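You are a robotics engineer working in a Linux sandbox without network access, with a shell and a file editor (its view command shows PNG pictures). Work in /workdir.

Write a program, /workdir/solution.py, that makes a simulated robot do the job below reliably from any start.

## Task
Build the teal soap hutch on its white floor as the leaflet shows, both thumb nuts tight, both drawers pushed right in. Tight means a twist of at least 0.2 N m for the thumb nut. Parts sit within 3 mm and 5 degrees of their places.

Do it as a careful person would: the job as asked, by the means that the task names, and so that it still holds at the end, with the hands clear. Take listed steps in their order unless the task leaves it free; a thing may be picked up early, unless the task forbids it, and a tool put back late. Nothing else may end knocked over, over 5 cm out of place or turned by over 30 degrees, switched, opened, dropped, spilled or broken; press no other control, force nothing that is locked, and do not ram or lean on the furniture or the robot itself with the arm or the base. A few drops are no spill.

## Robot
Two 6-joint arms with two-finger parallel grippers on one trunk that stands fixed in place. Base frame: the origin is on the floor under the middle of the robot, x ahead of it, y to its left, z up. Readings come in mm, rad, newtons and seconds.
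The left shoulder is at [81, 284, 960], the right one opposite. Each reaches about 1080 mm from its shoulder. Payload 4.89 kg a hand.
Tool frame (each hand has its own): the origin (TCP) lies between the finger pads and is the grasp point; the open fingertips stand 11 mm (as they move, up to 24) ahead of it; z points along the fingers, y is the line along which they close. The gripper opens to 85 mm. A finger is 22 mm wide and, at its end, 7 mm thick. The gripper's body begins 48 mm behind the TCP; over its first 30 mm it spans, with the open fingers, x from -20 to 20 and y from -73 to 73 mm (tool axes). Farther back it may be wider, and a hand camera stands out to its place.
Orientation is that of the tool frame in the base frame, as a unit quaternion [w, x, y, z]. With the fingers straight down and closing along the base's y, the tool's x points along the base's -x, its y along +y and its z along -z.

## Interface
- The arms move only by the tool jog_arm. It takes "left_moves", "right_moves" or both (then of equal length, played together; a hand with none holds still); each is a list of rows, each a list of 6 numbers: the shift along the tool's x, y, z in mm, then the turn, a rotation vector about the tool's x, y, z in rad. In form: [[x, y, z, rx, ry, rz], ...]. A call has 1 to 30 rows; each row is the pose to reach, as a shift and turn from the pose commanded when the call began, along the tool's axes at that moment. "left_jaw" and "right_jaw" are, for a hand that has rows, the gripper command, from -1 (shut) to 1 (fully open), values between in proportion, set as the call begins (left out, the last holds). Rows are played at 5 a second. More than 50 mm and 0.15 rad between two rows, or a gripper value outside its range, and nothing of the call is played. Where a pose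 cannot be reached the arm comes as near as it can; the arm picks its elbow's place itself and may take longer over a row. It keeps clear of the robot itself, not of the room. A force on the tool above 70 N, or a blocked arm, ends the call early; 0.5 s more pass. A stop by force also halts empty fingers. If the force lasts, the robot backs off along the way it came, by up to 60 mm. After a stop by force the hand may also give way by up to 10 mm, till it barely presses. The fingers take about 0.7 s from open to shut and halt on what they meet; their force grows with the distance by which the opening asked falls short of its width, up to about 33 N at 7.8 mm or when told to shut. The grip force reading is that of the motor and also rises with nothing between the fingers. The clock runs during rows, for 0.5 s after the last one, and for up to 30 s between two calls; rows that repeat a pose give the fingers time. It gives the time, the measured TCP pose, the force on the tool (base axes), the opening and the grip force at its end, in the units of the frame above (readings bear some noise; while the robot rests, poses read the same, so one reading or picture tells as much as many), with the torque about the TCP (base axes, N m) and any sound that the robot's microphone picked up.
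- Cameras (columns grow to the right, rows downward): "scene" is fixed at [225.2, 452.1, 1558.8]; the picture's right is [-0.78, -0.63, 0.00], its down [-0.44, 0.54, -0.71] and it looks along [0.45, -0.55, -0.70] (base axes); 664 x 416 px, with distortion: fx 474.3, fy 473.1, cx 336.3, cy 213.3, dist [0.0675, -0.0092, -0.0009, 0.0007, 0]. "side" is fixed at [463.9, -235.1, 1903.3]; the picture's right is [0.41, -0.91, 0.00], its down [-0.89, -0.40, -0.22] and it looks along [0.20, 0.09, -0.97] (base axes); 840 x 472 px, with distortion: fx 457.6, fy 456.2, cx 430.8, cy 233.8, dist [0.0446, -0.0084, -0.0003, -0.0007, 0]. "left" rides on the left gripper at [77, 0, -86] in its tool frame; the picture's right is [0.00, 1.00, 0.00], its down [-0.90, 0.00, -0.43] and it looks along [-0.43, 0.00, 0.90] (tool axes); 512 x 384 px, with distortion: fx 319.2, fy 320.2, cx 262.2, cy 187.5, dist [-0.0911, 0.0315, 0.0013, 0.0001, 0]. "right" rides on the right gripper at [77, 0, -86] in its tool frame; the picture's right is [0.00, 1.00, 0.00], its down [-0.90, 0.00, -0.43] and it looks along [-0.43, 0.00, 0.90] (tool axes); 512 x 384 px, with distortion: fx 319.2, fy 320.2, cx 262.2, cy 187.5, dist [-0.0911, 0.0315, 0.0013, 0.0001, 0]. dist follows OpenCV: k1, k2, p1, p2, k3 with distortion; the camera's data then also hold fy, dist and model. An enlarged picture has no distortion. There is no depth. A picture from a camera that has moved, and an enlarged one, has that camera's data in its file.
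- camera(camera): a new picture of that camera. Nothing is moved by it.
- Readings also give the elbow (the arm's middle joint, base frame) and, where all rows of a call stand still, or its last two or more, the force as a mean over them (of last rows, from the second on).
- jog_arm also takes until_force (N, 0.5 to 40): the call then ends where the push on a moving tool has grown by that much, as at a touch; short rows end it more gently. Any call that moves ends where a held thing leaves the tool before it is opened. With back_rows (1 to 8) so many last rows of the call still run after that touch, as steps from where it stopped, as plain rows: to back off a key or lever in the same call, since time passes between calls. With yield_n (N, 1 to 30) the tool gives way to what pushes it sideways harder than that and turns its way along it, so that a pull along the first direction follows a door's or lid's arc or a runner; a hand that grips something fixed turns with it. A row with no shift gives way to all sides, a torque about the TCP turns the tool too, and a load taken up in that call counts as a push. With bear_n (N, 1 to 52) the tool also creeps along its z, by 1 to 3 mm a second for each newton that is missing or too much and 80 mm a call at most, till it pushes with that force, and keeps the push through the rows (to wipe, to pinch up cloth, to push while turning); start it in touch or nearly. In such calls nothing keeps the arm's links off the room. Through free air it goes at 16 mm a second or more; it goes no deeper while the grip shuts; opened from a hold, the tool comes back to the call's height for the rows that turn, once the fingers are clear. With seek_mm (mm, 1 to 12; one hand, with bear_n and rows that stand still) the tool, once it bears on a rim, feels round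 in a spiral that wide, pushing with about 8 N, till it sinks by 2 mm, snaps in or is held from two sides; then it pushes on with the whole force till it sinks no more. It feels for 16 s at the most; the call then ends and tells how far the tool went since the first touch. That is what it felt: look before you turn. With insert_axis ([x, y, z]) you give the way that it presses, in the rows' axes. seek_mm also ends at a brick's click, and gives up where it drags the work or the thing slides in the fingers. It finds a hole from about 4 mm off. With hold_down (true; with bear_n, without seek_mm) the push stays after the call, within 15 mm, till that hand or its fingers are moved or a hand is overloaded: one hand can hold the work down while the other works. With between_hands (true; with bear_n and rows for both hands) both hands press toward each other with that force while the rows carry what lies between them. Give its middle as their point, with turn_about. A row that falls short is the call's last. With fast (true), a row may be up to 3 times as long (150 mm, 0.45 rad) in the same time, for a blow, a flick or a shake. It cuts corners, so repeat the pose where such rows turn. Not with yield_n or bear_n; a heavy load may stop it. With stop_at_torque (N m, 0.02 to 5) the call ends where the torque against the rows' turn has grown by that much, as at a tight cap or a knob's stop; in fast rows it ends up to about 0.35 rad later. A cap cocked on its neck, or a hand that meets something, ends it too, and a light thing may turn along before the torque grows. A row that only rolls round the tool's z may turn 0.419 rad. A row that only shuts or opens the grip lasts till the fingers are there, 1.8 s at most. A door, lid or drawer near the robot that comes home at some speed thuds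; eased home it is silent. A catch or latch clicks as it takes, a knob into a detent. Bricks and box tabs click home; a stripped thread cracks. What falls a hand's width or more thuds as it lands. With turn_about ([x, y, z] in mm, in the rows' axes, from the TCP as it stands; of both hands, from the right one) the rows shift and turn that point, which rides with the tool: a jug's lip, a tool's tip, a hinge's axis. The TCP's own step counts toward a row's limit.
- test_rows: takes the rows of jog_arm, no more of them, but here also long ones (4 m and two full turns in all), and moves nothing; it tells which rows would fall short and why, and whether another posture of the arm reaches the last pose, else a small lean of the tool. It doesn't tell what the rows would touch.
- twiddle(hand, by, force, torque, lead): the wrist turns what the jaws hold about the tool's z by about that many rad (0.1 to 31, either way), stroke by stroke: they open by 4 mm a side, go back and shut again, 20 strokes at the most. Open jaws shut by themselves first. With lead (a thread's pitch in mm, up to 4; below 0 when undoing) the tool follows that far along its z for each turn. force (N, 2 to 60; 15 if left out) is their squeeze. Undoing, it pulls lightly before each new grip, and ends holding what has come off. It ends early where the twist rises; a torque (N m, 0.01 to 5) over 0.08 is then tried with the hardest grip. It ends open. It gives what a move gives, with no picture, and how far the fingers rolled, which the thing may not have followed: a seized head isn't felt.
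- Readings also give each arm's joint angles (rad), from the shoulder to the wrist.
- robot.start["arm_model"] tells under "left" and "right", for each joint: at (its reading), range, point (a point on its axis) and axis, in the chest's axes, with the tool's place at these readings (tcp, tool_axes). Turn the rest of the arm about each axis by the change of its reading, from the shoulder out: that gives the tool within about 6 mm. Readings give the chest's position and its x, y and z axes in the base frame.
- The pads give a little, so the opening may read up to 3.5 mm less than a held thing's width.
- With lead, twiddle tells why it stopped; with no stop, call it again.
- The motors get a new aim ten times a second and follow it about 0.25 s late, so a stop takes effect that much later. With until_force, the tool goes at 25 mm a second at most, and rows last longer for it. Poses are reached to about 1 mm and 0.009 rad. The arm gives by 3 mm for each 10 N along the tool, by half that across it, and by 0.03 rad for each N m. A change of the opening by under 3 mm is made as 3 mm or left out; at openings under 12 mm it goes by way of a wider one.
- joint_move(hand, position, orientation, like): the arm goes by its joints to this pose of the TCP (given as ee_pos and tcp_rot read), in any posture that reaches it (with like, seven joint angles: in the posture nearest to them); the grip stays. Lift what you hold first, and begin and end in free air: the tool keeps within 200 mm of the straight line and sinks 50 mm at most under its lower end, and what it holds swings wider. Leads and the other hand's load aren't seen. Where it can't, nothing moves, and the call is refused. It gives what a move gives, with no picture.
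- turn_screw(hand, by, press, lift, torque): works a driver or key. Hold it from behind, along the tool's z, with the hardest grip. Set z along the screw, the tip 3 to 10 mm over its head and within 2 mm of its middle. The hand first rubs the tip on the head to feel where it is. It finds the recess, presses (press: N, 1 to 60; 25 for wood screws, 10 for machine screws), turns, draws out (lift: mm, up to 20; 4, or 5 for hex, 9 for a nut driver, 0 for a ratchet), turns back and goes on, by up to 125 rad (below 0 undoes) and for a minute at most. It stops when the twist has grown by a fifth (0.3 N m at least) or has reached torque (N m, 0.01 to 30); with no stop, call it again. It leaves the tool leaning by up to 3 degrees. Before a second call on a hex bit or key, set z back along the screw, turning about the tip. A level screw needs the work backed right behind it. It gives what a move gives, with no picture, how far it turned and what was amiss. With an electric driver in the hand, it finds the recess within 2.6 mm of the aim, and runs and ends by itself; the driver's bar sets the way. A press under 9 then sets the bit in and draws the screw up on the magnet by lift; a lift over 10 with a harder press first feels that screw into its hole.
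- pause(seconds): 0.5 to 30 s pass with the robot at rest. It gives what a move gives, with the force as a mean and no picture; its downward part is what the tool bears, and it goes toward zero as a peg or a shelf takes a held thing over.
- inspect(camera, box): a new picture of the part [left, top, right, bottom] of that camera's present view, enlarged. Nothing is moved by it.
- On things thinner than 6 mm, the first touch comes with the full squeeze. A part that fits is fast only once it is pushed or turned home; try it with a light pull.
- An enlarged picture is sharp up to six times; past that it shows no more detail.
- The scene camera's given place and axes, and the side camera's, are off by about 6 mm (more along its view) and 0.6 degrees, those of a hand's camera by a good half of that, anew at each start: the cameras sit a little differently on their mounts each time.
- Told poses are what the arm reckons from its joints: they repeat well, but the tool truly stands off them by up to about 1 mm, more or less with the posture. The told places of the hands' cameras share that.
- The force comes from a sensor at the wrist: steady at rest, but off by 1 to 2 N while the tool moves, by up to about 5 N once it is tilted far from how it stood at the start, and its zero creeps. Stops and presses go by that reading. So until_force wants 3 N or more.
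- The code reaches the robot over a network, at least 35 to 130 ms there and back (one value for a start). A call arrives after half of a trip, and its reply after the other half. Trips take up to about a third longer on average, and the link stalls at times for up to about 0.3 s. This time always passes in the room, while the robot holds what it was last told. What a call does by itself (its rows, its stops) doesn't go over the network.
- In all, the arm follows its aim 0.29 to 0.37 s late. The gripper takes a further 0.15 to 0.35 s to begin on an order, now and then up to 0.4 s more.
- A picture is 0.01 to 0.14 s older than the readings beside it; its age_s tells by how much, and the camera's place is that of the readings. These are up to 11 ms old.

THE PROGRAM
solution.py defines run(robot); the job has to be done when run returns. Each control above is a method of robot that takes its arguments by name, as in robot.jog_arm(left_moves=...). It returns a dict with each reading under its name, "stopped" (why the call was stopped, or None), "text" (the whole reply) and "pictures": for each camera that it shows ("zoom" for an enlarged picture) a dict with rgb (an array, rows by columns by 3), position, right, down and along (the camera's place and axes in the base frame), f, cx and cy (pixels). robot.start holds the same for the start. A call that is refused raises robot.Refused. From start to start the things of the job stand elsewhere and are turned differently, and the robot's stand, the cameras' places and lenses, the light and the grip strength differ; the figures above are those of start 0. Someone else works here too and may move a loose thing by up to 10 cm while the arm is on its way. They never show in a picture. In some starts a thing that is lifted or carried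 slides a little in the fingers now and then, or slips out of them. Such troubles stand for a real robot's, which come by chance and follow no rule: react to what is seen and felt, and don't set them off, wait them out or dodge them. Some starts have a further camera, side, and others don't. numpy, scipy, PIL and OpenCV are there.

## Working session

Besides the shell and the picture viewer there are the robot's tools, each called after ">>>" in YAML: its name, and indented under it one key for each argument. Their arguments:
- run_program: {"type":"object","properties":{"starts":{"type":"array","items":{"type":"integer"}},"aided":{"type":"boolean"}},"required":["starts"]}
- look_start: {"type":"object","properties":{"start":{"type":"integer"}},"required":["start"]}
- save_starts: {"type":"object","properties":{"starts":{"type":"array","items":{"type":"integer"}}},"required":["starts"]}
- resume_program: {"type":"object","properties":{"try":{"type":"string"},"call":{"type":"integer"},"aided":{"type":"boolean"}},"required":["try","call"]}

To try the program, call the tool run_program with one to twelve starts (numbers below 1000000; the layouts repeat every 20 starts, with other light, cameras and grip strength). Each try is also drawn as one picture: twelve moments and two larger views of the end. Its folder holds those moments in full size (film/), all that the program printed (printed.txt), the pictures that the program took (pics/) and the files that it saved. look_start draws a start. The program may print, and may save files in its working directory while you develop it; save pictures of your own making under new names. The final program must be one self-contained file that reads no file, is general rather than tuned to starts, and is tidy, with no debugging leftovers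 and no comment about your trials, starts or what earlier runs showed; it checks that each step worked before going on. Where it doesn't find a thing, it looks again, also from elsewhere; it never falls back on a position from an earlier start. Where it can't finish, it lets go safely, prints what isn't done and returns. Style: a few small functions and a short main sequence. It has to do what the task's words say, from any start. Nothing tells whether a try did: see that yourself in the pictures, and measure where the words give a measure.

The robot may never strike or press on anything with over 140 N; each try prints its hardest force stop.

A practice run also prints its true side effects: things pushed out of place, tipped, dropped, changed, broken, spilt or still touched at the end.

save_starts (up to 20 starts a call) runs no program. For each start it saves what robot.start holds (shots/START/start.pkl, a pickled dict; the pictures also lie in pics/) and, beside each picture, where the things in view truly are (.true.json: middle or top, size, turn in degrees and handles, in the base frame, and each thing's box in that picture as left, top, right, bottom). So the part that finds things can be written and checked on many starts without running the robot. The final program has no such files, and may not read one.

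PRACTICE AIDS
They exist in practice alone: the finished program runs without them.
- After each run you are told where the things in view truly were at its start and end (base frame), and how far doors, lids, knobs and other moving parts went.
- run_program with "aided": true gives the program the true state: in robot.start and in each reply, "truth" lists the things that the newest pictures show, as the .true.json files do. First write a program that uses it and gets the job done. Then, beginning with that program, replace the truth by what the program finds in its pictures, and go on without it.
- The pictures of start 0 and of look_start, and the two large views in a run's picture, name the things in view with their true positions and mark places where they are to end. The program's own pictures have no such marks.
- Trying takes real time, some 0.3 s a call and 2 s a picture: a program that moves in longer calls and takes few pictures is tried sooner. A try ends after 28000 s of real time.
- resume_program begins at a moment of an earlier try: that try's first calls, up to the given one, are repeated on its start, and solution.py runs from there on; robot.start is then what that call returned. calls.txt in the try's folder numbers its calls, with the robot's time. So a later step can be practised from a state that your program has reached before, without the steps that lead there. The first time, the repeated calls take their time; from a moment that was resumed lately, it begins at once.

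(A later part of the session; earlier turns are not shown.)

>>> resume_program:
  try: "030_start202"
  call: 170
  aided: true

```text
start 202: the program ran to its end; ended at 849 s after 358 calls; force stops 0; side effects: none; picture: runs/035_start202/film.png
truly, at the start (base frame, mm): hutch dowel middle [650.0, 329.0, 762.0], turned -90.0 degrees; hutch dowel middle [650.0, 293.0, 762.0], turned -90.0 degrees; hutch dowel middle [650.0, 257.0, 762.0], turned -90.0 degrees; hutch dowel middle [650.0, 221.0, 762.0], turned -90.0 degrees; left cheek middle [830.0, 266.0, 840.0], turned -90.0 degrees; right cheek middle [830.0, 204.0, 840.0], turned -90.0 degrees; back panel middle [835.0, 335.0, 826.0], turned 0.0 degrees; divided shelf middle [908.0, -386.0, 761.0], turned 94.0 degrees; token drawer middle [712.0, -328.0, 765.0], turned -93.0 degrees; token drawer middle [690.0, -512.0, 765.0], turned -22.0 degrees; gallery rod middle [845.0, 135.0, 769.0], turned 0.0 degrees; hutch roof middle [685.0, -83.0, 761.0], turned -89.0 degrees; thumb nut middle [634.0, 114.0, 748.0], turned -106.0 degrees; thumb nut middle [709.0, 238.0, 748.0], turned 13.0 degrees; hutch floor middle [850.0, -80.0, 755.0], turned -90.0 degrees
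truly, at the end (base frame, mm): hutch dowel middle [795.0, 55.0, 763.0], turned -92.0 degrees; hutch dowel middle [890.0, 55.0, 763.0], turned 159.0 degrees; hutch dowel middle [795.0, -215.0, 763.0], turned -80.0 degrees; hutch dowel middle [890.0, -215.0, 763.0], turned -175.0 degrees; left cheek middle [850.0, 51.0, 853.0], turned -90.0 degrees; right cheek middle [850.0, -211.0, 853.0], turned -90.0 degrees; back panel middle [924.0, -80.0, 839.0], turned -90.0 degrees; divided shelf middle [908.0, -386.0, 761.0], turned 94.0 degrees; token drawer middle [712.0, -328.0, 765.0], turned -93.0 degrees; token drawer middle [690.0, -512.0, 765.0], turned -22.0 degrees; gallery rod middle [845.0, 135.0, 769.0], turned 0.0 degrees; hutch roof middle [685.0, -83.0, 761.0], turned -89.0 degrees; thumb nut middle [634.0, 114.0, 748.0], turned -106.0 degrees; thumb nut middle [709.0, 238.0, 748.0], turned 13.0 degrees
                                                                                                                                                                                                                                                                                                                                                                                                                                                                                                                                                                                                                                                                                                                                                                                                                                                                                                                                                                                                                                                                                                                                                                                                                                                                                                                                                                                                                                                                                                                               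                                                                                                                                                                                                                                                                                                                                                                                                                                                                                                                                                                                                                                                                                                                                                                                                                                                                                             
6#170:0.2 end #526 | jam back pa#216, jam back pa#254, jam back pa#292, jam back pa#330, jam back pa#368, jam back pa#406, jam back pa#444, jam back pa#482 real 1177s
```

```bash
cd /workdir; R=$(ls -d runs/035*); echo $R; grep -v '^ *$' $R/printed.txt | grep 'FEET\|meas#\|Trying\|stopped\|heard\|plan' | sed 's/back panel//' | cut -c1-190
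```

```text
runs/035_start202
 plan : left cost 16.7 pt [0 -20 126] tilt 40 lean 21 stand_up 17.8s
  meas#181  held err [-0.7 3.0 0.4] rel [0.5 1.7 0.4] tilt 21 yaw -90.0 vs goal [-11.2 1.3 203.6 32.7 -1.7 -176.6]
  meas#190  held err [-1.0 2.0 -0.2] rel [0.2 0.7 -0.2] tilt 21 yaw -90.0 vs goal [2.6 -0.5 176.0 32.8 -1.4 -176.5]
  FEET#207 R[1.4 4.8 3.0] L[2.4 4.4 3.8] err [0.0 2.7 0.0] truth ([893.0, -81.0, 996.0], -90.0, 22) [[849.0, 51.0], [849.0, -211.0]]
  meas#219  held err [-2.1 1.7 -0.0] rel [-0.9 -0.2 0.0] tilt 21 yaw -90.0 vs goal [-13.4 -2.7 204.3 32.9 -2.4 -176.3]
  meas#228  held err [-1.3 2.4 0.1] rel [-0.2 0.6 0.1] tilt 21 yaw -90.0 vs goal [3.7 -0.8 175.1 32.2 -2.2 -176.9]
  FEET#245 R[1.6 4.8 3.5] L[2.1 6.1 3.3] err [0.9 2.1 -0.9] truth ([892.0, -81.0, 997.0], -90.0, 22) [[848.0, 50.0], [848.0, -212.0]]
  meas#257  held err [-1.1 1.4 -0.3] rel [-1.0 -0.5 -0.3] tilt 20 yaw -90.0 vs goal [-11.2 -1.7 203.7 32.1 -2.0 -176.8]
  meas#266  held err [0.1 2.2 0.2] rel [0.3 0.3 0.3] tilt 20 yaw -90.0 vs goal [2.8 0.1 175.1 -31.8 1.9 177.1]
  FEET#283 R[0.9 3.1 1.9] L[2.2 5.7 3.7] err [0.6 2.5 -1.4] truth ([892.0, -79.0, 998.0], -90.0, 22) [[847.0, 51.0], [849.0, -212.0]]
  meas#295  held err [-0.6 1.6 0.2] rel [0.1 -0.3 0.2] tilt 21 yaw -90.0 vs goal [-11.9 -0.4 203.4 33.0 -1.9 -176.8]
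  meas#304  held err [-0.8 0.9 0.1] rel [-0.1 -0.9 0.1] tilt 21 yaw -90.0 vs goal [3.5 -0.9 176.2 32.6 -1.7 -176.9]
  FEET#321 R[1.6 7.7 3.4] L[0.1 0.7 5.5] err [1.1 1.7 -0.8] truth ([892.0, -83.0, 996.0], -90.0, 21) [[850.0, 52.0], [848.0, -212.0]]
  meas#333  held err [-1.2 2.0 -0.4] rel [0.0 0.1 -0.3] tilt 21 yaw -90.0 vs goal [-11.8 -0.8 203.8 32.6 -1.7 -176.7]
  meas#342  held err [-1.5 2.5 -0.0] rel [-0.3 0.7 0.0] tilt 21 yaw -90.0 vs goal [2.6 0.6 175.0 -32.3 1.7 176.9]
  FEET#359 R[-5.5 -0.0 6.7] L[-4.9 7.9 0.6] err [0.4 3.0 -0.9] truth ([887.0, -80.0, 997.0], -90.0, 21) [[849.0, 52.0], [850.0, -213.0]]
  meas#371  held err [-0.3 1.4 0.2] rel [0.4 -0.5 0.2] tilt 21 yaw -90.0 vs goal [-12.0 0.4 203.3 -32.6 0.6 176.8]
  meas#380  held err [-0.9 1.5 -0.4] rel [-0.2 -0.3 -0.3] tilt 21 yaw -90.0 vs goal [2.6 -0.2 175.9 -32.8 1.5 176.7]
  FEET#397 R[-1.4 -0.5 6.0] L[0.0 8.8 0.3] err [0.4 1.2 -0.6] truth ([891.0, -76.0, 997.0], -90.0, 22) [[849.0, 52.0], [850.0, -211.0]]
  meas#409  held err [-1.3 1.8 -0.9] rel [-0.7 -0.1 -0.8] tilt 21 yaw -90.0 vs goal [-12.9 0.8 203.3 32.7 -0.7 -176.9]
  meas#418  held err [-1.2 1.6 0.1] rel [-0.6 -0.2 0.2] tilt 21 yaw -90.0 vs goal [3.1 -0.1 176.3 32.6 -1.5 -176.9]
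  FEET#435 R[-0.6 9.3 0.6] L[-2.9 0.1 3.8] err [-0.3 2.3 -0.5] truth ([891.0, -85.0, 998.0], -89.0, 21) [[849.0, 51.0], [850.0, -212.0]]
  meas#447  held err [1.0 1.5 -1.6] rel [1.7 0.7 -1.1] tilt 21 yaw -90.0 vs goal [-10.6 -1.7 202.6 32.7 -2.2 -176.7]
  meas#456  held err [0.6 2.2 -1.9] rel [1.3 1.4 -1.4] tilt 18 yaw -90.0 vs goal [2.8 0.0 175.8 27.8 -2.1 -177.7]
  FEET#473 R[-2.8 5.9 0.3] L[-4.4 0.3 2.6] err [0.3 2.4 -0.4] truth ([893.0, -82.0, 1000.0], -90.0, 18) [[849.0, 53.0], [849.0, -212.0]]
  meas#485  held err [-0.6 2.4 -0.3] rel [-0.4 0.5 -0.2] tilt 18 yaw -90.0 vs goal [-13.2 -1.0 205.5 28.0 -2.3 -177.5]
  meas#494  held err [0.1 1.7 0.0] rel [0.2 -0.2 0.1] tilt 18 yaw -90.0 vs goal [3.2 -1.5 175.7 27.7 -2.1 -177.7]
  FEET#511 R[0.9 7.2 2.9] L[1.3 2.3 3.5] err [1.2 0.7 -0.3] truth ([895.0, -82.0, 998.0], -90.0, 19) [[848.0, 51.0], [848.0, -213.0]]
  meas#523  free err [-1.3 1.4 0.5] rel [-0.2 0.0 0.6] tilt 0 yaw -90.0 vs goal [-0.1 -0.0 0.3 -0.0 0.1 -0.0]
  meas#526  free err [-1.3 1.4 0.3] rel [-0.1 -0.0 0.4] tilt 0 yaw -90.0 vs goal [0.0 0.0 0.1 0.0 0.0 0.0]
```

```bash
cd /workdir; ls; wc -l src/*; cat build.py; ls runs | tail -20
```

```text
build.py
pics
runs
shots
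solution.py
src
start0
tmp
  274 src/a2_parts.py
  173 src/a_geom.py
  113 src/b2_search.py
  249 src/b_see.py
  254 src/c_arm.py
  171 src/d_plan.py
  178 src/e_find.py
  405 src/f_build.py
  136 src/zdev.py
 1953 total
#!/usr/bin/env python
# build.py final | dev [upto] [run_dir k] [extra.py]
import sys,glob,json,pickle,base64
fs=sorted([f for f in glob.glob('/workdir/src/*.py') if 'zdev' not in f],key=lambda f:f.replace('_','0'))
s=''.join(open(f).read() for f in fs)
if sys.argv[1]=='dev':
    a=[x for x in sys.argv[2:] if not x.endswith('.py')]; upto=int(a[0]) if a else 14; st=''
    if len(a)>1:
        st=json.load(open(glob.glob(f'/workdir/runs/{a[1]}/**/state{a[2]}.json',recursive=True)[0])); print('resume at call',pickle.loads(base64.b64decode(st))['n'])
    s+=f'\nSTATE={st!r}\nUPTO={upto}\nPAD=45\n'+open('/workdir/src/zdev.py').read()
    for x in sys.argv[2:]:
        if x.endswith('.py'): s+='\n'+open(x).read()
compile(s,'solution.py','exec'); open('/workdir/solution.py','w').write(s); print(len(s.splitlines()),'lines')
031_start222
032_start240
032_start241
032_start242
032_start245
033_start243
033_start244
034_start260
034_start261
034_start262
034_start263
034_start264
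034_start265
034_start266
034_start267
034_start268
034_start269
034_start270
034_start271
035_start202
```

```bash
cd /workdir; cat src/e_find.py
```

```text
# ---------------------------------------------------------------- finding the parts

LYING = np.array([4, 4, 0.3, 1e-4, 1e-4, 0.04])
LEVELS = (0, 8, 17, FLOOR_TOP + 69, FLOOR_TOP + CHEEK_HEIGHT + 15)  # of the bench and of the parts that things can fall on
SEEN = 0.4  # the likeness from which a thing counts as found
STILL_THERE = 0.28  # that which will do where it is expected
SURE = 0.6  # and that at which a search ends at once
OVERVIEWS = [(613, 12, ((330, -260), (30, -560))), (720, -4, ((430, -130), (170, -430))), (520, 20, ((230, -330), (-70, -630)))]


def overview(cell, number):
    """Takes pictures of the whole bench, from one of a few sets of places."""
    x, tilt, pairs = OVERVIEWS[number]
    for places in pairs:
        for arm, y in sorted(zip(cell.arms, places), key=lambda pair: -abs(pair[1])):
            arm.travel(shift(x, y, BENCH + 420) @ fingers_down(0, tilt), WIDE)
        for arm in cell.arms:
            picture = arm.snap()
            cell.shots[arm].append(picture)
            if cell.first_shots.setdefault((arm, places), picture) is not picture:
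                picture.compare(cell.first_shots[arm, places])


def look_round(cell, thing, enlarged=False, arm=None):
    """Pictures of a thing and what stands round it, from several sides, by the nearer arm if none is named."""
    arm, pictures = arm or min(cell.arms, key=lambda arm: abs(arm.shoulder[1, 3] - thing.pose[1, 3])), []
    arm.other.park()
    for yaw, pitch, distance in ((0, 25, 260), (70, 50, 340), (0, 55, 420), (-70, 50, 340)):
        arm.watch(placed(thing.pose, thing.corners), fingers_down(yaw, pitch)[:3, 2], distance)
        pictures.append(arm.snap(surroundings(thing, [thing.pose]), thing.detail) if enlarged else arm.snap())
    return pictures


def surroundings(thing, poses):
    """Points that a picture has to hold to show a thing in these poses with what is next to it."""
    rim = thing.corners + 15 * np.sign(thing.corners - thing.corners.mean(0))
    return np.vstack([placed(pose, rim) for pose in poses])


def clearances(cell, thing, pose):
    """How far the thing's points, in this pose, would be from the bench and all other things; below 0 they are inside."""
    points = placed(pose, np.vstack([thing.dots, thing.boxes.mean(1)]))
    return np.min([points[:, 2] - BENCH, *(other.distance(points) for other in cell.others(thing) + cell.fences)], axis=0)


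def plausible(cell, thing, poses, count):
    """The first of these poses at which the thing would be near the others and rest on something."""
    low, high = cell.span[0] - (45, 120), cell.span[1] + (0, 120)
    poses = (pose for pose in poses if (low < pose[:2, 3]).all() and (pose[:2, 3] < high).all())
    return list(itertools.islice((pose for pose in poses if -5 < clearances(cell, thing, pose).min() < 7), count))


def best_first(options):
    return sorted(options, key=lambda option: -option[0])


def find(cell, thing, lies):
    """Finds a thing in the pictures so far, or else in further ones from elsewhere."""
    for number in (1, 2, None):
        survey = Survey(sum(cell.shots.values(), []), cell.things)
        options = best_first(likeness(survey.pictures, thing.at(pose), cell.things, LYING, wobble=(1.5, 0.004))
                             for pose in plausible(cell, thing, survey.guesses(thing, lies), 5))
        if options and options[0][0] > SEEN:
            thing.pose = options[0][1]
            return cell.things.append(thing)
        if number:
            overview(cell, number)
    raise Failure(f"the {thing.name} was not found")


def find_rack(cell, rack, lies, slots):
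    """Finds a rack by its looks together with those of the parts in its slots."""
    loaded = Thing(rack.name, rack.solids + [solid for part, slot in slots.items() for solid in moved(slot, part.solids)])
    find(cell, loaded, lies)
    for thing, slot in {rack: SAME, **slots}.items():
        thing.pose = loaded.pose @ slot
    cell.things[-1:] = rack, *slots


def calibrate(cell, arm):
    """Finds how the camera sits on its hand, and with that more exactly where the things are."""
    spreads = {thing: LYING / 3 for thing in cell.things}
    arm.mount = arm.mount @ fit(cell.shots[arm], [], spreads, wobble=(0.3, 0.0007), mount=(3, 0.006))[1]


def deal_out(parts):
    """Parts that are alike keep their order from right to left."""
    poses = sorted((part.pose for part in parts), key=lambda pose: pose[1, 3])
    for part, pose in zip(sorted(parts, key=lambda part: part.home.pose[1, 3]), poses):
        part.pose = pose


def find_all(cell, parts):
    """Finds the floor and all parts, the large ones first."""
    dowels, (right, left, back, board, bar, top), nuts, drawers = parts[:4], parts[4:10], parts[10:12], parts[12:]
    overview(cell, 0)
    find(cell, cell.floor, flat())
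    cell.fences = [Thing("leaflet", [box("white", (200, 400), both(1400), (0, 280))], cell.floor.pose)]
    for arm in cell.arms:
        calibrate(cell, arm)
    for part in (top, board, *drawers):
        find(cell, part, part.lies)
    find_rack(cell, Thing("comb", comb_shape()), flat(5), {right: SAME, left: shift(0, 70), back: shift(5, 135.5) @ turn(Z, 90)})
    cell.unseen = []
    for arm, middle in zip(cell.arms, (right, cell.floor)):
        cell.shots[arm] += look_round(cell, middle, arm=arm)
        for _ in range(2):
            calibrate(cell, arm)
    for part in nuts:
        find(cell, part, part.lies)
    find_rack(cell, Thing("rests", rests_shape()), flat(29, 3, 180), {bar: SAME})
    find_rack(cell, Thing("dowel strip", strip_shape()), flat(5, span=180), {part: shift(0, y) for part, y in zip(dowels, PEGS)})
    for alike in (dowels, nuts, drawers):
        deal_out(alike)
    settle(cell, parts)


def settle(cell, parts):
    """Notes the stretch of bench that the things take up, and where each part belongs."""
    points = np.vstack([thing.points()[:, :2] for thing in cell.things])
    cell.span = points.min(0) - 15, points.max(0)
    for part in parts:
        part.home = part.home._replace(pose=cell.floor.pose @ part.home.pose)


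# ---------------------------------------------------------------- finding a part again

def refit(cell, pictures, part, pose, wobble):
    """Fits a part that may lie aslant. An upright pose is a little likelier, one in the air or inside things much less so."""
    spread = np.repeat([5, max(0.07, 8 / part.size)], 3)
    for scale in (1, 0.4):
        score, pose = likeness(pictures, part.at(pose), cell.others(part), spread * scale, wobble=wobble)
    pose = max((pose @ alike for alike in part.alike), key=lambda pose: round(pose[2, 2], 1))
    gaps, sunk = clearances(cell, part, pose), BENCH - placed(pose, part.dots)[:, 2].min()
    amiss = max(gaps.min() - 6, -gaps.min() - 2 - part.sinks * pose[2, 2] ** 2, sunk - 1, 0)
    twin = any(other.name == part.name and offset(other, pose) < part.size / 2 for other in cell.others(part))
    score += pose[2, 2] * (0.03 if part.small or pose[2, 2] > 0 else 0.12)
    return (score - 0.05 * amiss) * (not twin and (gaps < 1.5).mean() < 0.8), pose


def suspects(cell, part, hunches):
    """Poses at which a lost part may lie, each with how well it fits there; the best come first."""
    survey = Survey(sum(cell.shots.values(), []), cell.others(part))
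    falls = [shift(z=BENCH + level) @ fall for level in LEVELS for fall in part.falls]
    poses = plausible(cell, part, survey.guesses(part, part.lies), 3)
    poses += plausible(cell, part, survey.guesses(part, falls), 10) if falls else []
    if part.small or not falls:
        bounds = (*cell.span[0] - 50, BENCH), (*cell.span[1] + 50, BENCH + 250)
        anyhow = tumbled(survey.pictures, part, cell.others(part) + cell.fences, bounds)
        poses += plausible(cell, part, anyhow, 6) if part.small else anyhow[:12]
    options = [refit(cell, survey.pictures, part, pose, (1.5, 0.004)) for pose in hunches + poses]
    return best_first((score * (1 if k < len(hunches) else 0.4 + 0.6 * fresh_share(survey.pictures, part.at(pose))), pose)
                      for k, (score, pose) in enumerate(options))


def close_look(cell, part):
    """Fits a suspect from close by; a small part is tried in each way that it can lie."""
    pictures, middle = look_round(cell, part, True), part.corners.mean(0)
    poses = [shift(*placed(part.pose, middle) - placed(fall, middle)) @ fall for fall in part.falls if part.small]
    return best_first(refit(cell, pictures, part, pose, (0.7, 0.001)) for pose in [part.pose, *poses])[0]


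def search(cell, part, origin):
    """Finds a part that has been moved or has fallen since it lay at origin."""
    cell.shots, last, found = {arm: [] for arm in cell.arms}, part.pose, [(0, part.pose)]
    for number in range(len(OVERVIEWS)):
        overview(cell, number)
        if number == 1:
            cell.shots[None] = look_round(cell, part.at(shift(*last[:2, 3], BENCH)))
        for score, part.pose in suspects(cell, part, [origin, last, part.home.pose])[:2]:
            if score > STILL_THERE and found[0][0] < SURE:
                found = best_first([*found, close_look(cell, part)])
        score, part.pose = found[0]
        if score > SURE - 0.07 * number:
            return
    raise Failure(f"the {part.name} was not found again")
```

```bash
cd /workdir; cat src/b2_search.py; cat runs/034_start271/printed.txt; cat runs/034_start271/calls.txt | cut -c1-160; ls runs/034_start271 runs/034_start271/pics; cat tmp/p1.py
```

```text
# ---------------------------------------------------------------- searching the bench

CELL = 4.0
AREA_LOW, AREA_CELLS = np.array([440.0, -1020.0]), np.array([200, 430])


class Survey:
    """The colour slopes that several pictures agree on, in level planes over the bench.

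    What the known things hide is left out, and so are their own edges and what has not changed.
    """

    def __init__(self, pictures, known):
        self.pictures, self.planes, self.sources = pictures, {}, []
        for picture in pictures:
            near, look, _ = render(picture, known)
            near[(look != np.roll(look, 1, 0)) | (look != np.roll(look, 1, 1))] = 1
            near[cv2.dilate(np.uint8(picture.fresh), np.ones((13, 13))) == 0] = 1
            lab = cv2.GaussianBlur(picture.lab, (0, 0), picture.f / 330) * np.float32([0.5, 1, 1])
            self.sources.append(np.dstack([lab, cv2.dilate(near, np.ones((3, 3)))]))

    def plane(self, height):
        level = round(height / 5)
        if level not in self.planes:
            xs, ys = np.meshgrid(*(AREA_LOW[k] + CELL * np.arange(AREA_CELLS[k]) for k in (0, 1)), indexing="ij")
            total, count = 0, 0
            for picture, source in zip(self.pictures, self.sources):
                pixels, depth = picture.project(np.dstack([xs, ys, np.full_like(xs, 5 * level)]))
                view = cv2.remap(source, pixels.astype(np.float32), None, cv2.INTER_LINEAR, borderValue=(0, 0, 0, 1))
                seen = cv2.erode(np.uint8(view[..., 3] * np.maximum(depth - 8, 10) < 1), np.ones((3, 3)))
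                slope = np.dstack(np.gradient(view[..., :3], axis=(0, 1))).transpose(2, 0, 1)
                total, count = total + seen * slope / (np.linalg.norm(slope, axis=0) + 3), count + seen
            self.planes[level] = np.float32(total / (count + 1.0))
        return self.planes[level]

    def match(self, thing, pose):
        """For every cell of the bench, how well the thing would fit there, lying as in pose."""
        eye = shift(-300, 0, pose[2, 3] + 470) @ turn(Y, 147) @ turn(Z, -90)
        model = Picture(dict(f=400, cx=160, cy=160, rgb=np.zeros((320, 320, 3)), position=eye[:3, 3],
                             right=eye[:3, 0], down=eye[:3, 1], along=eye[:3, 2]), SAME)
        ghost = thing.at(pose)
        points, _, across, step, _ = outline(model, ghost, render(model, [ghost]))
        way = unit(leverage(model, points, across, SAME)[:, :2])
        weights = np.float32(way[:, :, None] * unit(step * [0.5, 1, 1])[:, None]).reshape(-1, 6)
        chosen = np.flatnonzero(step.any(1))
        chosen, inner = chosen[::len(chosen) // 90 + 1], AREA_CELLS - 90
        score = np.zeros(inner, np.float32)
        for k in chosen:
            i, j = np.round(points[k, :2] / CELL).astype(int).clip(-45, 45) + 45
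            score += np.einsum("c,cij->ij", weights[k], self.plane(points[k, 2])[:, i:i + inner[0], j:j + inner[1]])
        return score / max(len(chosen), 1)

    def guesses(self, thing, lies):
        """The likeliest poses of a thing, out of all places and the given ways to lie."""
        lies, scores = np.array(lies), np.array([self.match(thing, lie) for lie in lies])
        for _ in range(400):
            k, i, j = np.unravel_index(scores.argmax(), scores.shape)
            yield shift(*(AREA_LOW + CELL * (np.array([i, j]) + 45))) @ lies[k]
            alike = (np.abs(lies - lies[k]) < [0.55, 0.55, 0.55, 12]).all((1, 2))
            scores[alike, max(i - 5, 0):i + 6, max(j - 5, 0):j + 7] = -1


def stain(picture, thing, known):
    """Gives, for points, how much the picture speaks for the thing being there: a large one shows by those
    of its colours that nothing known accounts for, a small one by a small change."""
    near, _, expected = render(picture, known)
    if thing.small:
        spot, around = (cv2.GaussianBlur(np.float32(picture.fresh), (0, 0), blur) for blur in (1.5, 10))
        twins = render(picture, [other for other in known if other.name == thing.name])[0]
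        votes = (spot - 2 * around).clip(0) * (cv2.dilate(twins, np.ones((13, 13))) == 0)
    else:
        colours = np.array([LAB[colour] for colour in {face[2] for face in thing.faces} & {"white", "teal"}])
        shown, expected = (hue(lab.reshape(-1, 3)).reshape(near.shape) for lab in (picture.lab, expected))
        mine = np.isin(shown, hue(colours)) & (picture.lab[..., 0] > 18)
        votes = cv2.GaussianBlur(np.where(mine, shown != expected, -1).astype(np.float32), (0, 0), 2)
    votes[[0, -1]] = votes[:, [0, -1]] = 0

    def vote(points):
        pixels, depth = picture.project(points)
        u, v = np.moveaxis(pixels.clip(0, picture.size - 1).astype(int), -1, 0)
        return np.where(points[..., 2] < BENCH - 4, -2, votes[v, u] * (near[v, u] * (depth - 10) < 1)).mean(-1)
    return vote


def tumbled(pictures, thing, known, bounds):
    """The poses, turned anyhow, that the pictures speak for the most."""
    random, middle, size = np.random.default_rng(0), thing.dots.mean(0), np.ptp(thing.dots, axis=0)
    dots = (random.choice(thing.dots, 150) - middle) * np.sqrt(random.uniform(0.3, 1.1, (150, 1)))
    votes = {picture: stain(picture, thing, known) for picture in pictures}

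    def cover(places, axes):
        points = dots @ axes.swapaxes(-1, -2) + places[..., None, :]
        sights = (np.einsum("...i,...ij->...j", unit(places - picture.pose[:3, 3]), axes) for picture in pictures)
        return sum(vote(points) * (np.abs(sight) @ (1 / size)) for vote, sight in zip(votes.values(), sights))

    places = random.uniform(*bounds, (30000, 3))
    axes = Rotation.random(len(places), random).as_matrix()
    keep = np.argsort(-cover(places, axes))[:300]
    places, axes = places[keep], axes[keep]
    for scale in np.geomspace(1, 0.04, 25):
        steps = random.normal(size=(len(places), 30, 6)) * scale * (np.arange(30) > 0)[:, None]
        places = places[:, None] + 40 * steps[..., :3]
        axes = Rotation.from_rotvec(0.6 * steps[..., 3:].reshape(-1, 3)).as_matrix().reshape(-1, 30, 3, 3) @ axes[:, None]
        covers = cover(places, axes)
        keep = np.argsort(-covers.max(1))[:round(300 if thing.small else 60 + 240 * scale)]
        places, axes = (tried[keep, covers[keep].argmax(1)] for tried in (places, axes))
    poses = []
    for place, rotation in zip(places, Rotation.from_matrix(axes).as_rotvec()):
        pose = twist(np.r_[place, rotation]) @ shift(*-middle)
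        if all(offset(thing.at(pose), other) > 20 + thing.size / 12 for other in poses[:20]):
            poses.append(pose)
    return poses
Stopped: the thumb nut was not found. Not done: dowel, dowel, dowel, dowel, right cheek, left cheek, back panel, shelf, rod, roof, thumb nut, thumb nut, drawer, drawer
1 2.0 s jog_arm
2 4.2 s jog_arm
3 4.2 s inspect
4 4.3 s inspect
5 7.0 s jog_arm
6 9.9 s jog_arm
7 10.0 s inspect
8 10.1 s inspect
9 36.3 s jog_arm
10 39.5 s jog_arm
11 39.6 s inspect
12 43.0 s jog_arm
13 43.0 s inspect
14 48.2 s jog_arm
15 48.2 s inspect
16 50.0 s jog_arm
17 50.1 s inspect
18 55.4 s jog_arm
19 61.0 s jog_arm
20 61.1 s inspect
21 64.7 s jog_arm
22 64.7 s inspect
23 68.6 s jog_arm
24 68.7 s inspect
25 72.1 s jog_arm
26 72.1 s inspect
27 92.6 s jog_arm
28 95.9 s jog_arm
29 96.0 s inspect
30 96.1 s inspect
31 98.8 s jog_arm
32 101.3 s jog_arm
33 101.4 s inspect
34 101.5 s inspect
35 113.9 s jog_arm
36 116.2 s jog_arm
37 116.3 s inspect
38 116.3 s inspect
39 119.1 s jog_arm
40 122.0 s jog_arm
41 122.1 s inspect
42 122.2 s inspect
43 140.9 s jog_arm
44 143.0 s jog_arm
runs/034_start271:
calls.txt
film
film.png
pics
printed.txt
solution.py

runs/034_start271/pics:
000_left.json
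000_left.png
000_right.json
000_right.png
000_scene.json
000_scene.png
000_side.json
000_side.png
003_zoom.json
003_zoom.png
004_zoom.json
004_zoom.png
008_zoom.json
008_zoom.png
009_zoom.json
009_zoom.png
013_zoom.json
013_zoom.png
016_zoom.json
016_zoom.png
019_zoom.json
019_zoom.png
021_zoom.json
021_zoom.png
026_zoom.json
026_zoom.png
028_zoom.json
028_zoom.png
031_zoom.json
031_zoom.png
033_zoom.json
033_zoom.png
037_zoom.json
037_zoom.png
038_zoom.json
038_zoom.png
042_zoom.json
042_zoom.png
043_zoom.json
043_zoom.png
047_zoom.json
047_zoom.png
048_zoom.json
048_zoom.png
052_zoom.json
052_zoom.png
053_zoom.json
053_zoom.png
from feas import *
import cv2,json,glob
exec(open("ov.py").read())
F={260:-130,261:-130,262:-80,263:-80,264:-130,265:-280,266:-80,267:-280,268:-80,269:-130,270:-80}
def pic(s,n):
    f=glob.glob(f'/workdir/runs/034_start{s}/pics/{n:03d}_*.png')[0]; d=json.load(open(f[:-3]+'json')); d['rgb']=cv2.imread(f)[:,:,::-1]
    p=Picture(d,SAME); p.rgb=d['rgb']; p.n=n; return p
def ends(P,Fl):
    """lowest front-bottom corners (left,right) seen from the panel's home"""
    H=Fl@shift(73.8,0,FLOOR_TOP+CHEEK_HEIGHT); c=placed(inv(H)@P,[[x,y,0] for x in (-3,3) for y in (-132.5,132.5)]); c=c[np.argsort(c[:,2]+0*c[:,0])]
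    L=c[c[:,1]>0]; Rr=c[c[:,1]<0]; return L[L[:,0].argmin()],Rr[Rr[:,0].argmin()]
CASE={262:((215,216,218),(227,228)),266:((239,240,243),(252,253)),270:((214,215,217),(226,227)),263:((213,214,216),(225,226)),268:((214,215,217),(226,227)),
      260:((215,216,218),(227,228)),261:((215,216,218),(227,228)),264:((217,218,220),(229,230)),269:((214,215,217),(227,228)),267:((216,217,219),(229,230)),265:((217,218,220),(230,231))}
if __name__=='__main__':
  for s in (map(int,sys.argv[1:]) if sys.argv[1:] else CASE):
    c,parts=nominal(s%20); c.hutch=[c.floor]
    for p in parts[:6]: p.pose=p.home.pose; c.hutch.append(p)
    part=parts[6]; cheeks=parts[4:6]; cam=c.arms[0].camera; have=sorted(int(f.split('/')[-1][:3]) for f in glob.glob(f'/workdir/runs/034_start{s}/pics/*.png'))
    a,b=CASE[s]; a=[n for n in have if n>=a[0]][:3]; b=[n for n in have if n>=b[0]][:2]; out=[]; grip=None
    for ns in (a,b):
        pics=[pic(s,n) for n in ns]; tool=pics[0].pose@inv(cam)
        for p in pics: p.hands=[gripper(6).at(tool),gripper(85).at((p if p is not pics[0] else pics[1]).pose@inv(cam))]
        lean=np.degrees(np.arcsin(abs(tool[2,1])))
        part.pose=part.home.pose@shift(0,0,CHEEK_HEIGHT+(10 if ns is a else -3))@turn_at(-3*X,Y,-lean) if grip is None else tool@inv(grip)
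        for t in cheeks: t.pose=t.home.pose
        fit(pics,c.things,{},c.hutch,wobble=(3,0.008)); fit(pics,c.things,{},c.hutch,wobble=(2,0.003))
        if grip is not None: part.pose=tool@inv(grip); pre=ends(part.pose,c.floor.pose)
        for k in (2,1): sc=fit(pics,c.things,{part:k*np.array([2,2,2,.015,.015,.015]),**{t:np.array([.7,.7,.05,.008,.001,.003]) for t in cheeks}},[c.floor],wobble=(0.7,0.001))[0]
        if grip is None: grip=inv(part.pose)@tool
        tops=[(placed(inv(c.floor.pose)@t.pose,[73.8,0,165])-[73.8,y,183])[:2] for t,y in zip(cheeks[::-1],(135,-135))]
        L,Rr=ends(part.pose,c.floor.pose)
        rel=[np.r_[e[0]-t[0]+3.3, abs(e[1]-t[1])-127.5, e[2]] for e,t in zip((L,Rr),tops)]
        print(s,ns,f'lean {lean:.0f} {np.degrees(np.arccos(part.pose[2,2])):.0f} sc {sc[part]:.2f} tops',*tops,'(x from front wall, overlap, z) L',rel[0],'R',rel[1],flush=True)
        out.append(np.hstack([overlay(p,[part,*cheeks],c.things) for p in pics[-2:]]))
    cv2.imwrite(f'p_{s}.png',np.hstack(out))
```

```bash
cd /workdir; cat src/b_see.py
```

```text
# ---------------------------------------------------------------- fitting shapes to pictures

LAB = {"bench": (42, 10, 16), "white": (72, 1, 4), "teal": (55, -30, -3), "wood": (50, 14, 30),
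       "brass": (42, 5, 42), "steel": (42, 0, 2), "dark": (12, 2, 3)}
BEVEL = 0.6  # the radius to which the parts' edges are rounded


class Picture:
    """An undistorted picture; its pose has the columns right, down, along and position."""

    def __init__(self, data, mount):
        self.f, self.centre = data["f"], np.array([data["cx"], data["cy"]])
        self.pose = shift(*data["position"])
        axes = np.array([data["right"], data["down"], data["along"]]).T
        self.pose[:3, :3] = Rotation.from_matrix(axes).as_matrix()
        self.pose = self.pose @ mount
        rgb = cv2.GaussianBlur(data["rgb"].astype(np.float32) / 255, (0, 0), 0.7)
        self.lab = cv2.cvtColor(rgb, cv2.COLOR_RGB2Lab)
        self.size = np.array(self.lab.shape[1::-1])
        self.hands, self.fresh = [], np.ones(self.lab.shape[:2], bool)

    def project(self, points):
        """Pixels and depths of points of the base frame."""
        local = placed(inv(self.pose), points)
        return local[..., :2] / np.maximum(local[..., 2:], 1) * self.f + self.centre, local[..., 2]

    def compare(self, earlier):
        """Marks as fresh only the pixels near those that differ from an earlier picture from the same place."""
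        pixels = np.dstack(np.indices(self.fresh.shape)[::-1])
        points = placed(self.pose, 600 * np.insert((pixels - self.centre) / self.f, 2, 1, axis=2))
        old = cv2.remap(earlier.lab, np.float32(earlier.project(points)[0]), None, cv2.INTER_LINEAR, borderMode=cv2.BORDER_REPLICATE)
        new, old = (np.dstack([60 * np.log(lab[..., 0] + 16), 100 * lab[..., 1:] / (lab[..., :1] + 16)]) for lab in (self.lab, old))
        new, square = new - np.median(new - old, axis=(0, 1)), np.ones((3, 3))
        change = np.linalg.norm(new - new.clip(cv2.erode(old, square), cv2.dilate(old, square)), axis=2)
        self.fresh = cv2.dilate(np.uint8(cv2.blur(change, (3, 3)) > 5), square) > 0


def render(picture, things):
    """The nearness (one over depth), look and colour that each pixel ought to have."""
    near = np.zeros(picture.size[::-1], np.float32)
    index = np.zeros(near.shape, np.int32)
    looks, colours = [hash(("bench", 0, 0, 2))], [LAB["bench"]]
    for thing in things + picture.hands:
        view = inv(picture.pose) @ thing.pose
        for corners, normal, colour, rounded in thing.faces:
            local, facing = placed(view, corners), view[:3, :3] @ normal
            if facing @ local[0] >= 0 or local[:, 2].min() < 8:
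                continue
            pixels = local[:, :2] / local[:, 2:] * picture.f + picture.centre
            low = np.maximum(pixels.min(0).astype(int), 0)
            high = np.minimum(pixels.max(0).astype(int) + 2, picture.size)
            if (high <= low).any():
                continue
            inside = np.zeros((high - low)[::-1], np.uint8)
            cv2.fillPoly(inside, [np.round((pixels - low) * 16).astype(np.int32)], 1, shift=4)
            u, v = ((np.arange(low[k], high[k]) - picture.centre[k]) / picture.f for k in (0, 1))
            nearness = (facing[0] * u + facing[1] * v[:, None] + facing[2]) / (facing @ local[0])
            nearness = nearness.clip(1 / local[:, 2].max(), 1 / local[:, 2].min())
            window = np.s_[low[1]:high[1], low[0]:high[0]]
            front = (inside > 0) & (nearness > near[window])
            near[window][front], index[window][front] = nearness[front], len(looks)
            way = () if rounded else np.round(2 * thing.pose[:3, :3] @ normal).astype(int).tolist()
            looks.append(hash((colour, *way)))
            colours.append(LAB[colour])
    return cv2.erode(near, np.ones((3, 3))), np.array(looks)[index], np.array(colours, np.float32)[index]


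def outline(picture, thing, rendering):
    """Points on the edges of a thing that the picture ought to show.

    Gives the points, their pixels, the direction across the edge, the colour step to expect
    in that direction, and whether the edge stands apart from others.
    """
    a, b = placed(thing.pose, thing.edges[:, 0]), placed(thing.pose, thing.edges[:, 1])
    normals = thing.edges[:, 2:] @ thing.pose[:3, :3].T
    front = np.einsum("eki,ei->ek", normals, picture.pose[:3, 3] - a) > 0
    sharp = (normals[:, 0] * normals[:, 1]).sum(1) < 0.8
    corner = normals.sum(1)
    rim = unit(np.cross(b - a, a - picture.pose[:3, 3]))
    rim = np.where(front.all(1)[:, None], unit(corner), rim * np.sign((rim * corner).sum(1))[:, None])
    a, b = (end + BEVEL * sharp[:, None] * (rim - corner) for end in (a, b))
    (from_pixel, from_depth), (to_pixel, to_depth) = picture.project(a), picture.project(b)
    shown = ((front.sum(1) == 1) | (front.all(1) & sharp)) & (np.minimum(from_depth, to_depth) > 20)
    counts = np.ceil(np.linalg.norm(to_pixel - from_pixel, axis=1) / 4).clip(1, 300).astype(int) * shown
    edge = np.repeat(np.arange(len(a)), counts)
    along = (np.arange(len(edge)) - (np.cumsum(counts) - counts)[edge] + 0.5) / counts[edge]
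    points = a[edge] + along[:, None] * (b - a)[edge]
    pixels, depth = picture.project(points)
    across = unit(to_pixel - from_pixel)[edge, ::-1] * [1, -1]
    near, look, colour = rendering

    def beside(image, offset):
        u, v = np.round(pixels + offset * across).clip(0, picture.size - 1).astype(int).T
        return image[v, u]

    keep = ((pixels > 5) & (pixels < picture.size - 6)).all(1) & (beside(near, 0) * (depth - 2) < 1)
    keep &= beside(look, -1.6) != beside(look, 1.6)
    alone = (beside(look, -4) == beside(look, -1.6)) & (beside(look, 4) == beside(look, 1.6))
    step = beside(colour, 1.6) - beside(colour, -1.6)
    return points[keep], pixels[keep], across[keep], step[keep], alone[keep]


def contrast(picture, pixels, across, step, reach):
    """How strong an edge of the expected sense is at each pixel from -reach to reach across."""
    line = pixels[:, None] + np.arange(-reach - 1, reach + 2)[:, None] * across[:, None]
    aside = 1.2 * across[:, None, ::-1] * [1, -1]
    lab = sum(cv2.remap(picture.lab, (line + k * aside).astype(np.float32), None, cv2.INTER_LINEAR,
                        borderMode=cv2.BORDER_REPLICATE) for k in (-1, 0, 1)) / 3
    slope = (lab[:, 2:] - lab[:, :-2]) / 2
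    sense = np.einsum("npi,ni->np", unit(slope), unit(step * [0.5, 1, 1]))
    return np.linalg.norm(slope, axis=2) * np.where(step.any(1)[:, None], (1 + 2 * sense).clip(0, 1), 1)


def leverage(picture, points, across, pose):
    """How far each point moves across its edge, in pixels, for a small step of pose."""
    local = placed(inv(picture.pose), points)
    inward = -(across * local[:, :2]).sum(1) / local[:, 2]
    pull = np.c_[across, inward] * picture.f / local[:, 2:] @ picture.pose[:3, :3].T @ pose[:3, :3]
    return np.c_[pull, np.cross(placed(inv(pose), points), pull)]


def best_step(strength, rows, spread, expected):
    """The step, within about its spread, that lays the most points on edges."""
    if len(rows) < 10:
        return np.zeros(6)
    strength = cv2.GaussianBlur((strength / (strength + 3)).astype(np.float32), (7, 1), 1.2)
    strength[:, [0, -1]] = strength.mean()
    reach, random = strength.shape[1] // 2, np.random.default_rng(0)
    best, some = np.zeros((1, 6)), np.arange(len(rows))[::len(rows) // 400 + 1]
    for scale in (1.0, 0.4, 0.2, 0.1):
        steps = np.r_[best, best[random.integers(len(best), size=2000)] + random.normal(size=(2000, 6)) * spread * scale]
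        at = np.round(steps @ rows[some].T + expected[some] + reach).astype(int).clip(0, 2 * reach)
        score = strength[some, at].mean(1) - 0.003 * ((steps / spread) ** 2).sum(1)
        best = steps[np.argsort(-score)[:20]]
    return best[0]


def nearest_peaks(strength, expected, width):
    """For each point the offset of the edge near the expected one, and how much it counts."""
    before, here, after = strength[:, :-2], strength[:, 1:-1], strength[:, 2:]
    offset = np.arange(here.shape[1]) - here.shape[1] // 2
    offset = offset + (0.5 * (before - after) / np.minimum(before + after - 2 * here, -1e-6)).clip(-1, 1)
    peak = (here >= before) & (here > after)
    weight = peak * here ** 2 / (here ** 2 + 2) * np.exp(-0.5 * ((offset - expected[:, None]) / width) ** 2)
    pick = np.arange(len(weight)), weight.argmax(1)
    return offset[pick], weight[pick]


def edge_samples(pictures, scene, things, movers, reach):
    """For each point on the things' outlines: how the movers and the mount shift it, the contrast
    across it, how far to trust it, and the numbers of its thing and its picture."""
    samples = []
    for picture in pictures:
        rendering = render(picture, things + [thing for thing in scene if thing not in things])
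        for k, thing in enumerate(things):
            points, pixels, across, step, alone = outline(picture, thing, rendering)
            if len(points):
                rows = np.zeros((len(points), len(movers) + 1, 6))
                rows[:, -1] = rows[:, movers.index(picture)] = -leverage(picture, points, across, picture.pose)
                if thing in movers:
                    rows[:, k] = leverage(picture, points, across, thing.pose)
                samples.append((rows.reshape(len(points), -1), contrast(picture, pixels, across, step, reach),
                                np.where(alone, 0.3, 0.04), np.full(len(points), k), np.full(len(points), movers.index(picture))))
    return [np.concatenate(column) for column in zip(*samples)]


def fit(pictures, scene, spreads, anchors=(), wobble=(1e-3, 1e-6), mount=(1e-3, 1e-6)):
    """Moves things, each by about its spread at most, till their edges lie on those in the pictures.

    Anchors are things that stay. Each picture may be off by wobble (mm, rad), and all of them
    together by mount. Gives the share of its edges that each thing was found to have, and the
    correction of the mount.
    """
    things, movers = [*spreads, *anchors], [*spreads, *pictures]
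    spread = np.concatenate([*spreads.values(), *[np.repeat(wobble, 3)] * len(pictures), np.repeat(mount, 3)])
    moved = np.zeros(len(spread))
    for reach, widths in ((30, (3, 2, 1.5)), (8, (2.5, 1.5, 1, 1)), (4, (1.2, 1, 0.8, 0.8))):
        samples = edge_samples(pictures, scene, things, movers, reach)
        if not samples:
            return dict.fromkeys(things, 0.0), SAME
        rows, strength, trust, owner, source = samples
        expected = np.zeros(len(rows))
        for k in reversed(range(len(movers) if reach > 10 else 0)):
            block, mine = np.s_[6 * k:6 * k + 6], (owner == k) & (k < len(spreads))
            mine |= (source == k) & ((owner >= len(spreads)) | (mount[0] > 1))
            room = spread[block] + spread[-6:] * (k >= len(spreads))
            expected += rows[:, block] @ best_step(strength[mine], rows[mine, block], room, expected[mine])
        for width in widths:
            offset, weight = nearest_peaks(strength, expected, width)
            weighted = rows.T * (weight * trust)
            step = np.linalg.solve(weighted @ rows + np.diag(spread ** -2.0), weighted @ offset - moved / spread ** 2)
            expected = rows @ step
        moved += step
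        for k, mover in enumerate(movers):
            mover.pose = mover.pose @ twist(step[6 * k:6 * k + 6] + step[-6:] * (mover in pictures))
    found = {thing: share(rows[owner == k, 6 * k:6 * k + 3], weight[owner == k] > 0.2) for k, thing in enumerate(things[:len(spreads)])}
    return found, twist(moved[-6:])


def share(pulls, found):
    """The share of edge points that were found; it is less if those that fix one direction are missing."""
    ways, slack = unit(pulls), 6 * np.eye(3)
    worst = eigh(ways[found].T @ ways[found] + slack, ways.T @ ways + slack, eigvals_only=True)[0]
    plain = found.sum() / (len(found) + 5)
    return np.sqrt(plain * min(plain, worst))


def hue(lab):
    """Which of a few plain colours each pixel is nearest to, however brightly it is lit."""
    plain = np.array([LAB[colour] for colour in ("bench", "white", "teal", "brass")], float)
    return cdist(*(c[:, 1:] / (c[:, :1] + 16) for c in (lab, plain))).argmin(1)


def colour_share(pictures, thing, scene):
    """The share of a thing's pixels that have the colour they ought to."""
    others, right = [t for t in scene if t is not thing], []
    for picture in pictures:
        near, _, colour = render(picture, others + [thing])
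        mine = near > render(picture, others)[0]
        right += list(hue(picture.lab[mine]) == hue(colour[mine]))
    return sum(right) / (len(right) + 5)


def coverage(pictures, thing):
    """By how many pixels a thing covers more of its own colours than of others."""
    total = 0
    for picture in map(copy.copy, pictures):
        picture.hands = []
        near, _, colour = render(picture, [thing])
        total += (2 * (hue(picture.lab[near > 0][::7]) == hue(colour[near > 0][::7])) - 1).sum()
    return total


def fresh_share(pictures, thing):
    """The share of a thing's points at which the pictures have changed."""
    fresh = []
    for picture in pictures:
        pixels = np.round(picture.project(thing.points())[0]).astype(int)
        u, v = pixels[((pixels >= 0) & (pixels < picture.size)).all(1)].T
        fresh += list(picture.fresh[v, u])
    return sum(fresh) / (len(fresh) + 1)


def likeness(pictures, thing, scene, spread, anchors=(), wobble=(1e-3, 1e-6)):
    """Fits a copy of the thing to the pictures; gives how well it fits, from 0 to 1, and its pose."""
    ghost, views = thing.at(thing.pose), [copy.copy(picture) for picture in pictures]
    edges = fit(views, scene, {ghost: spread}, anchors, wobble)[0][ghost]
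    return edges * (0.4 + 0.6 * colour_share(views, ghost, scene)), ghost.pose
```

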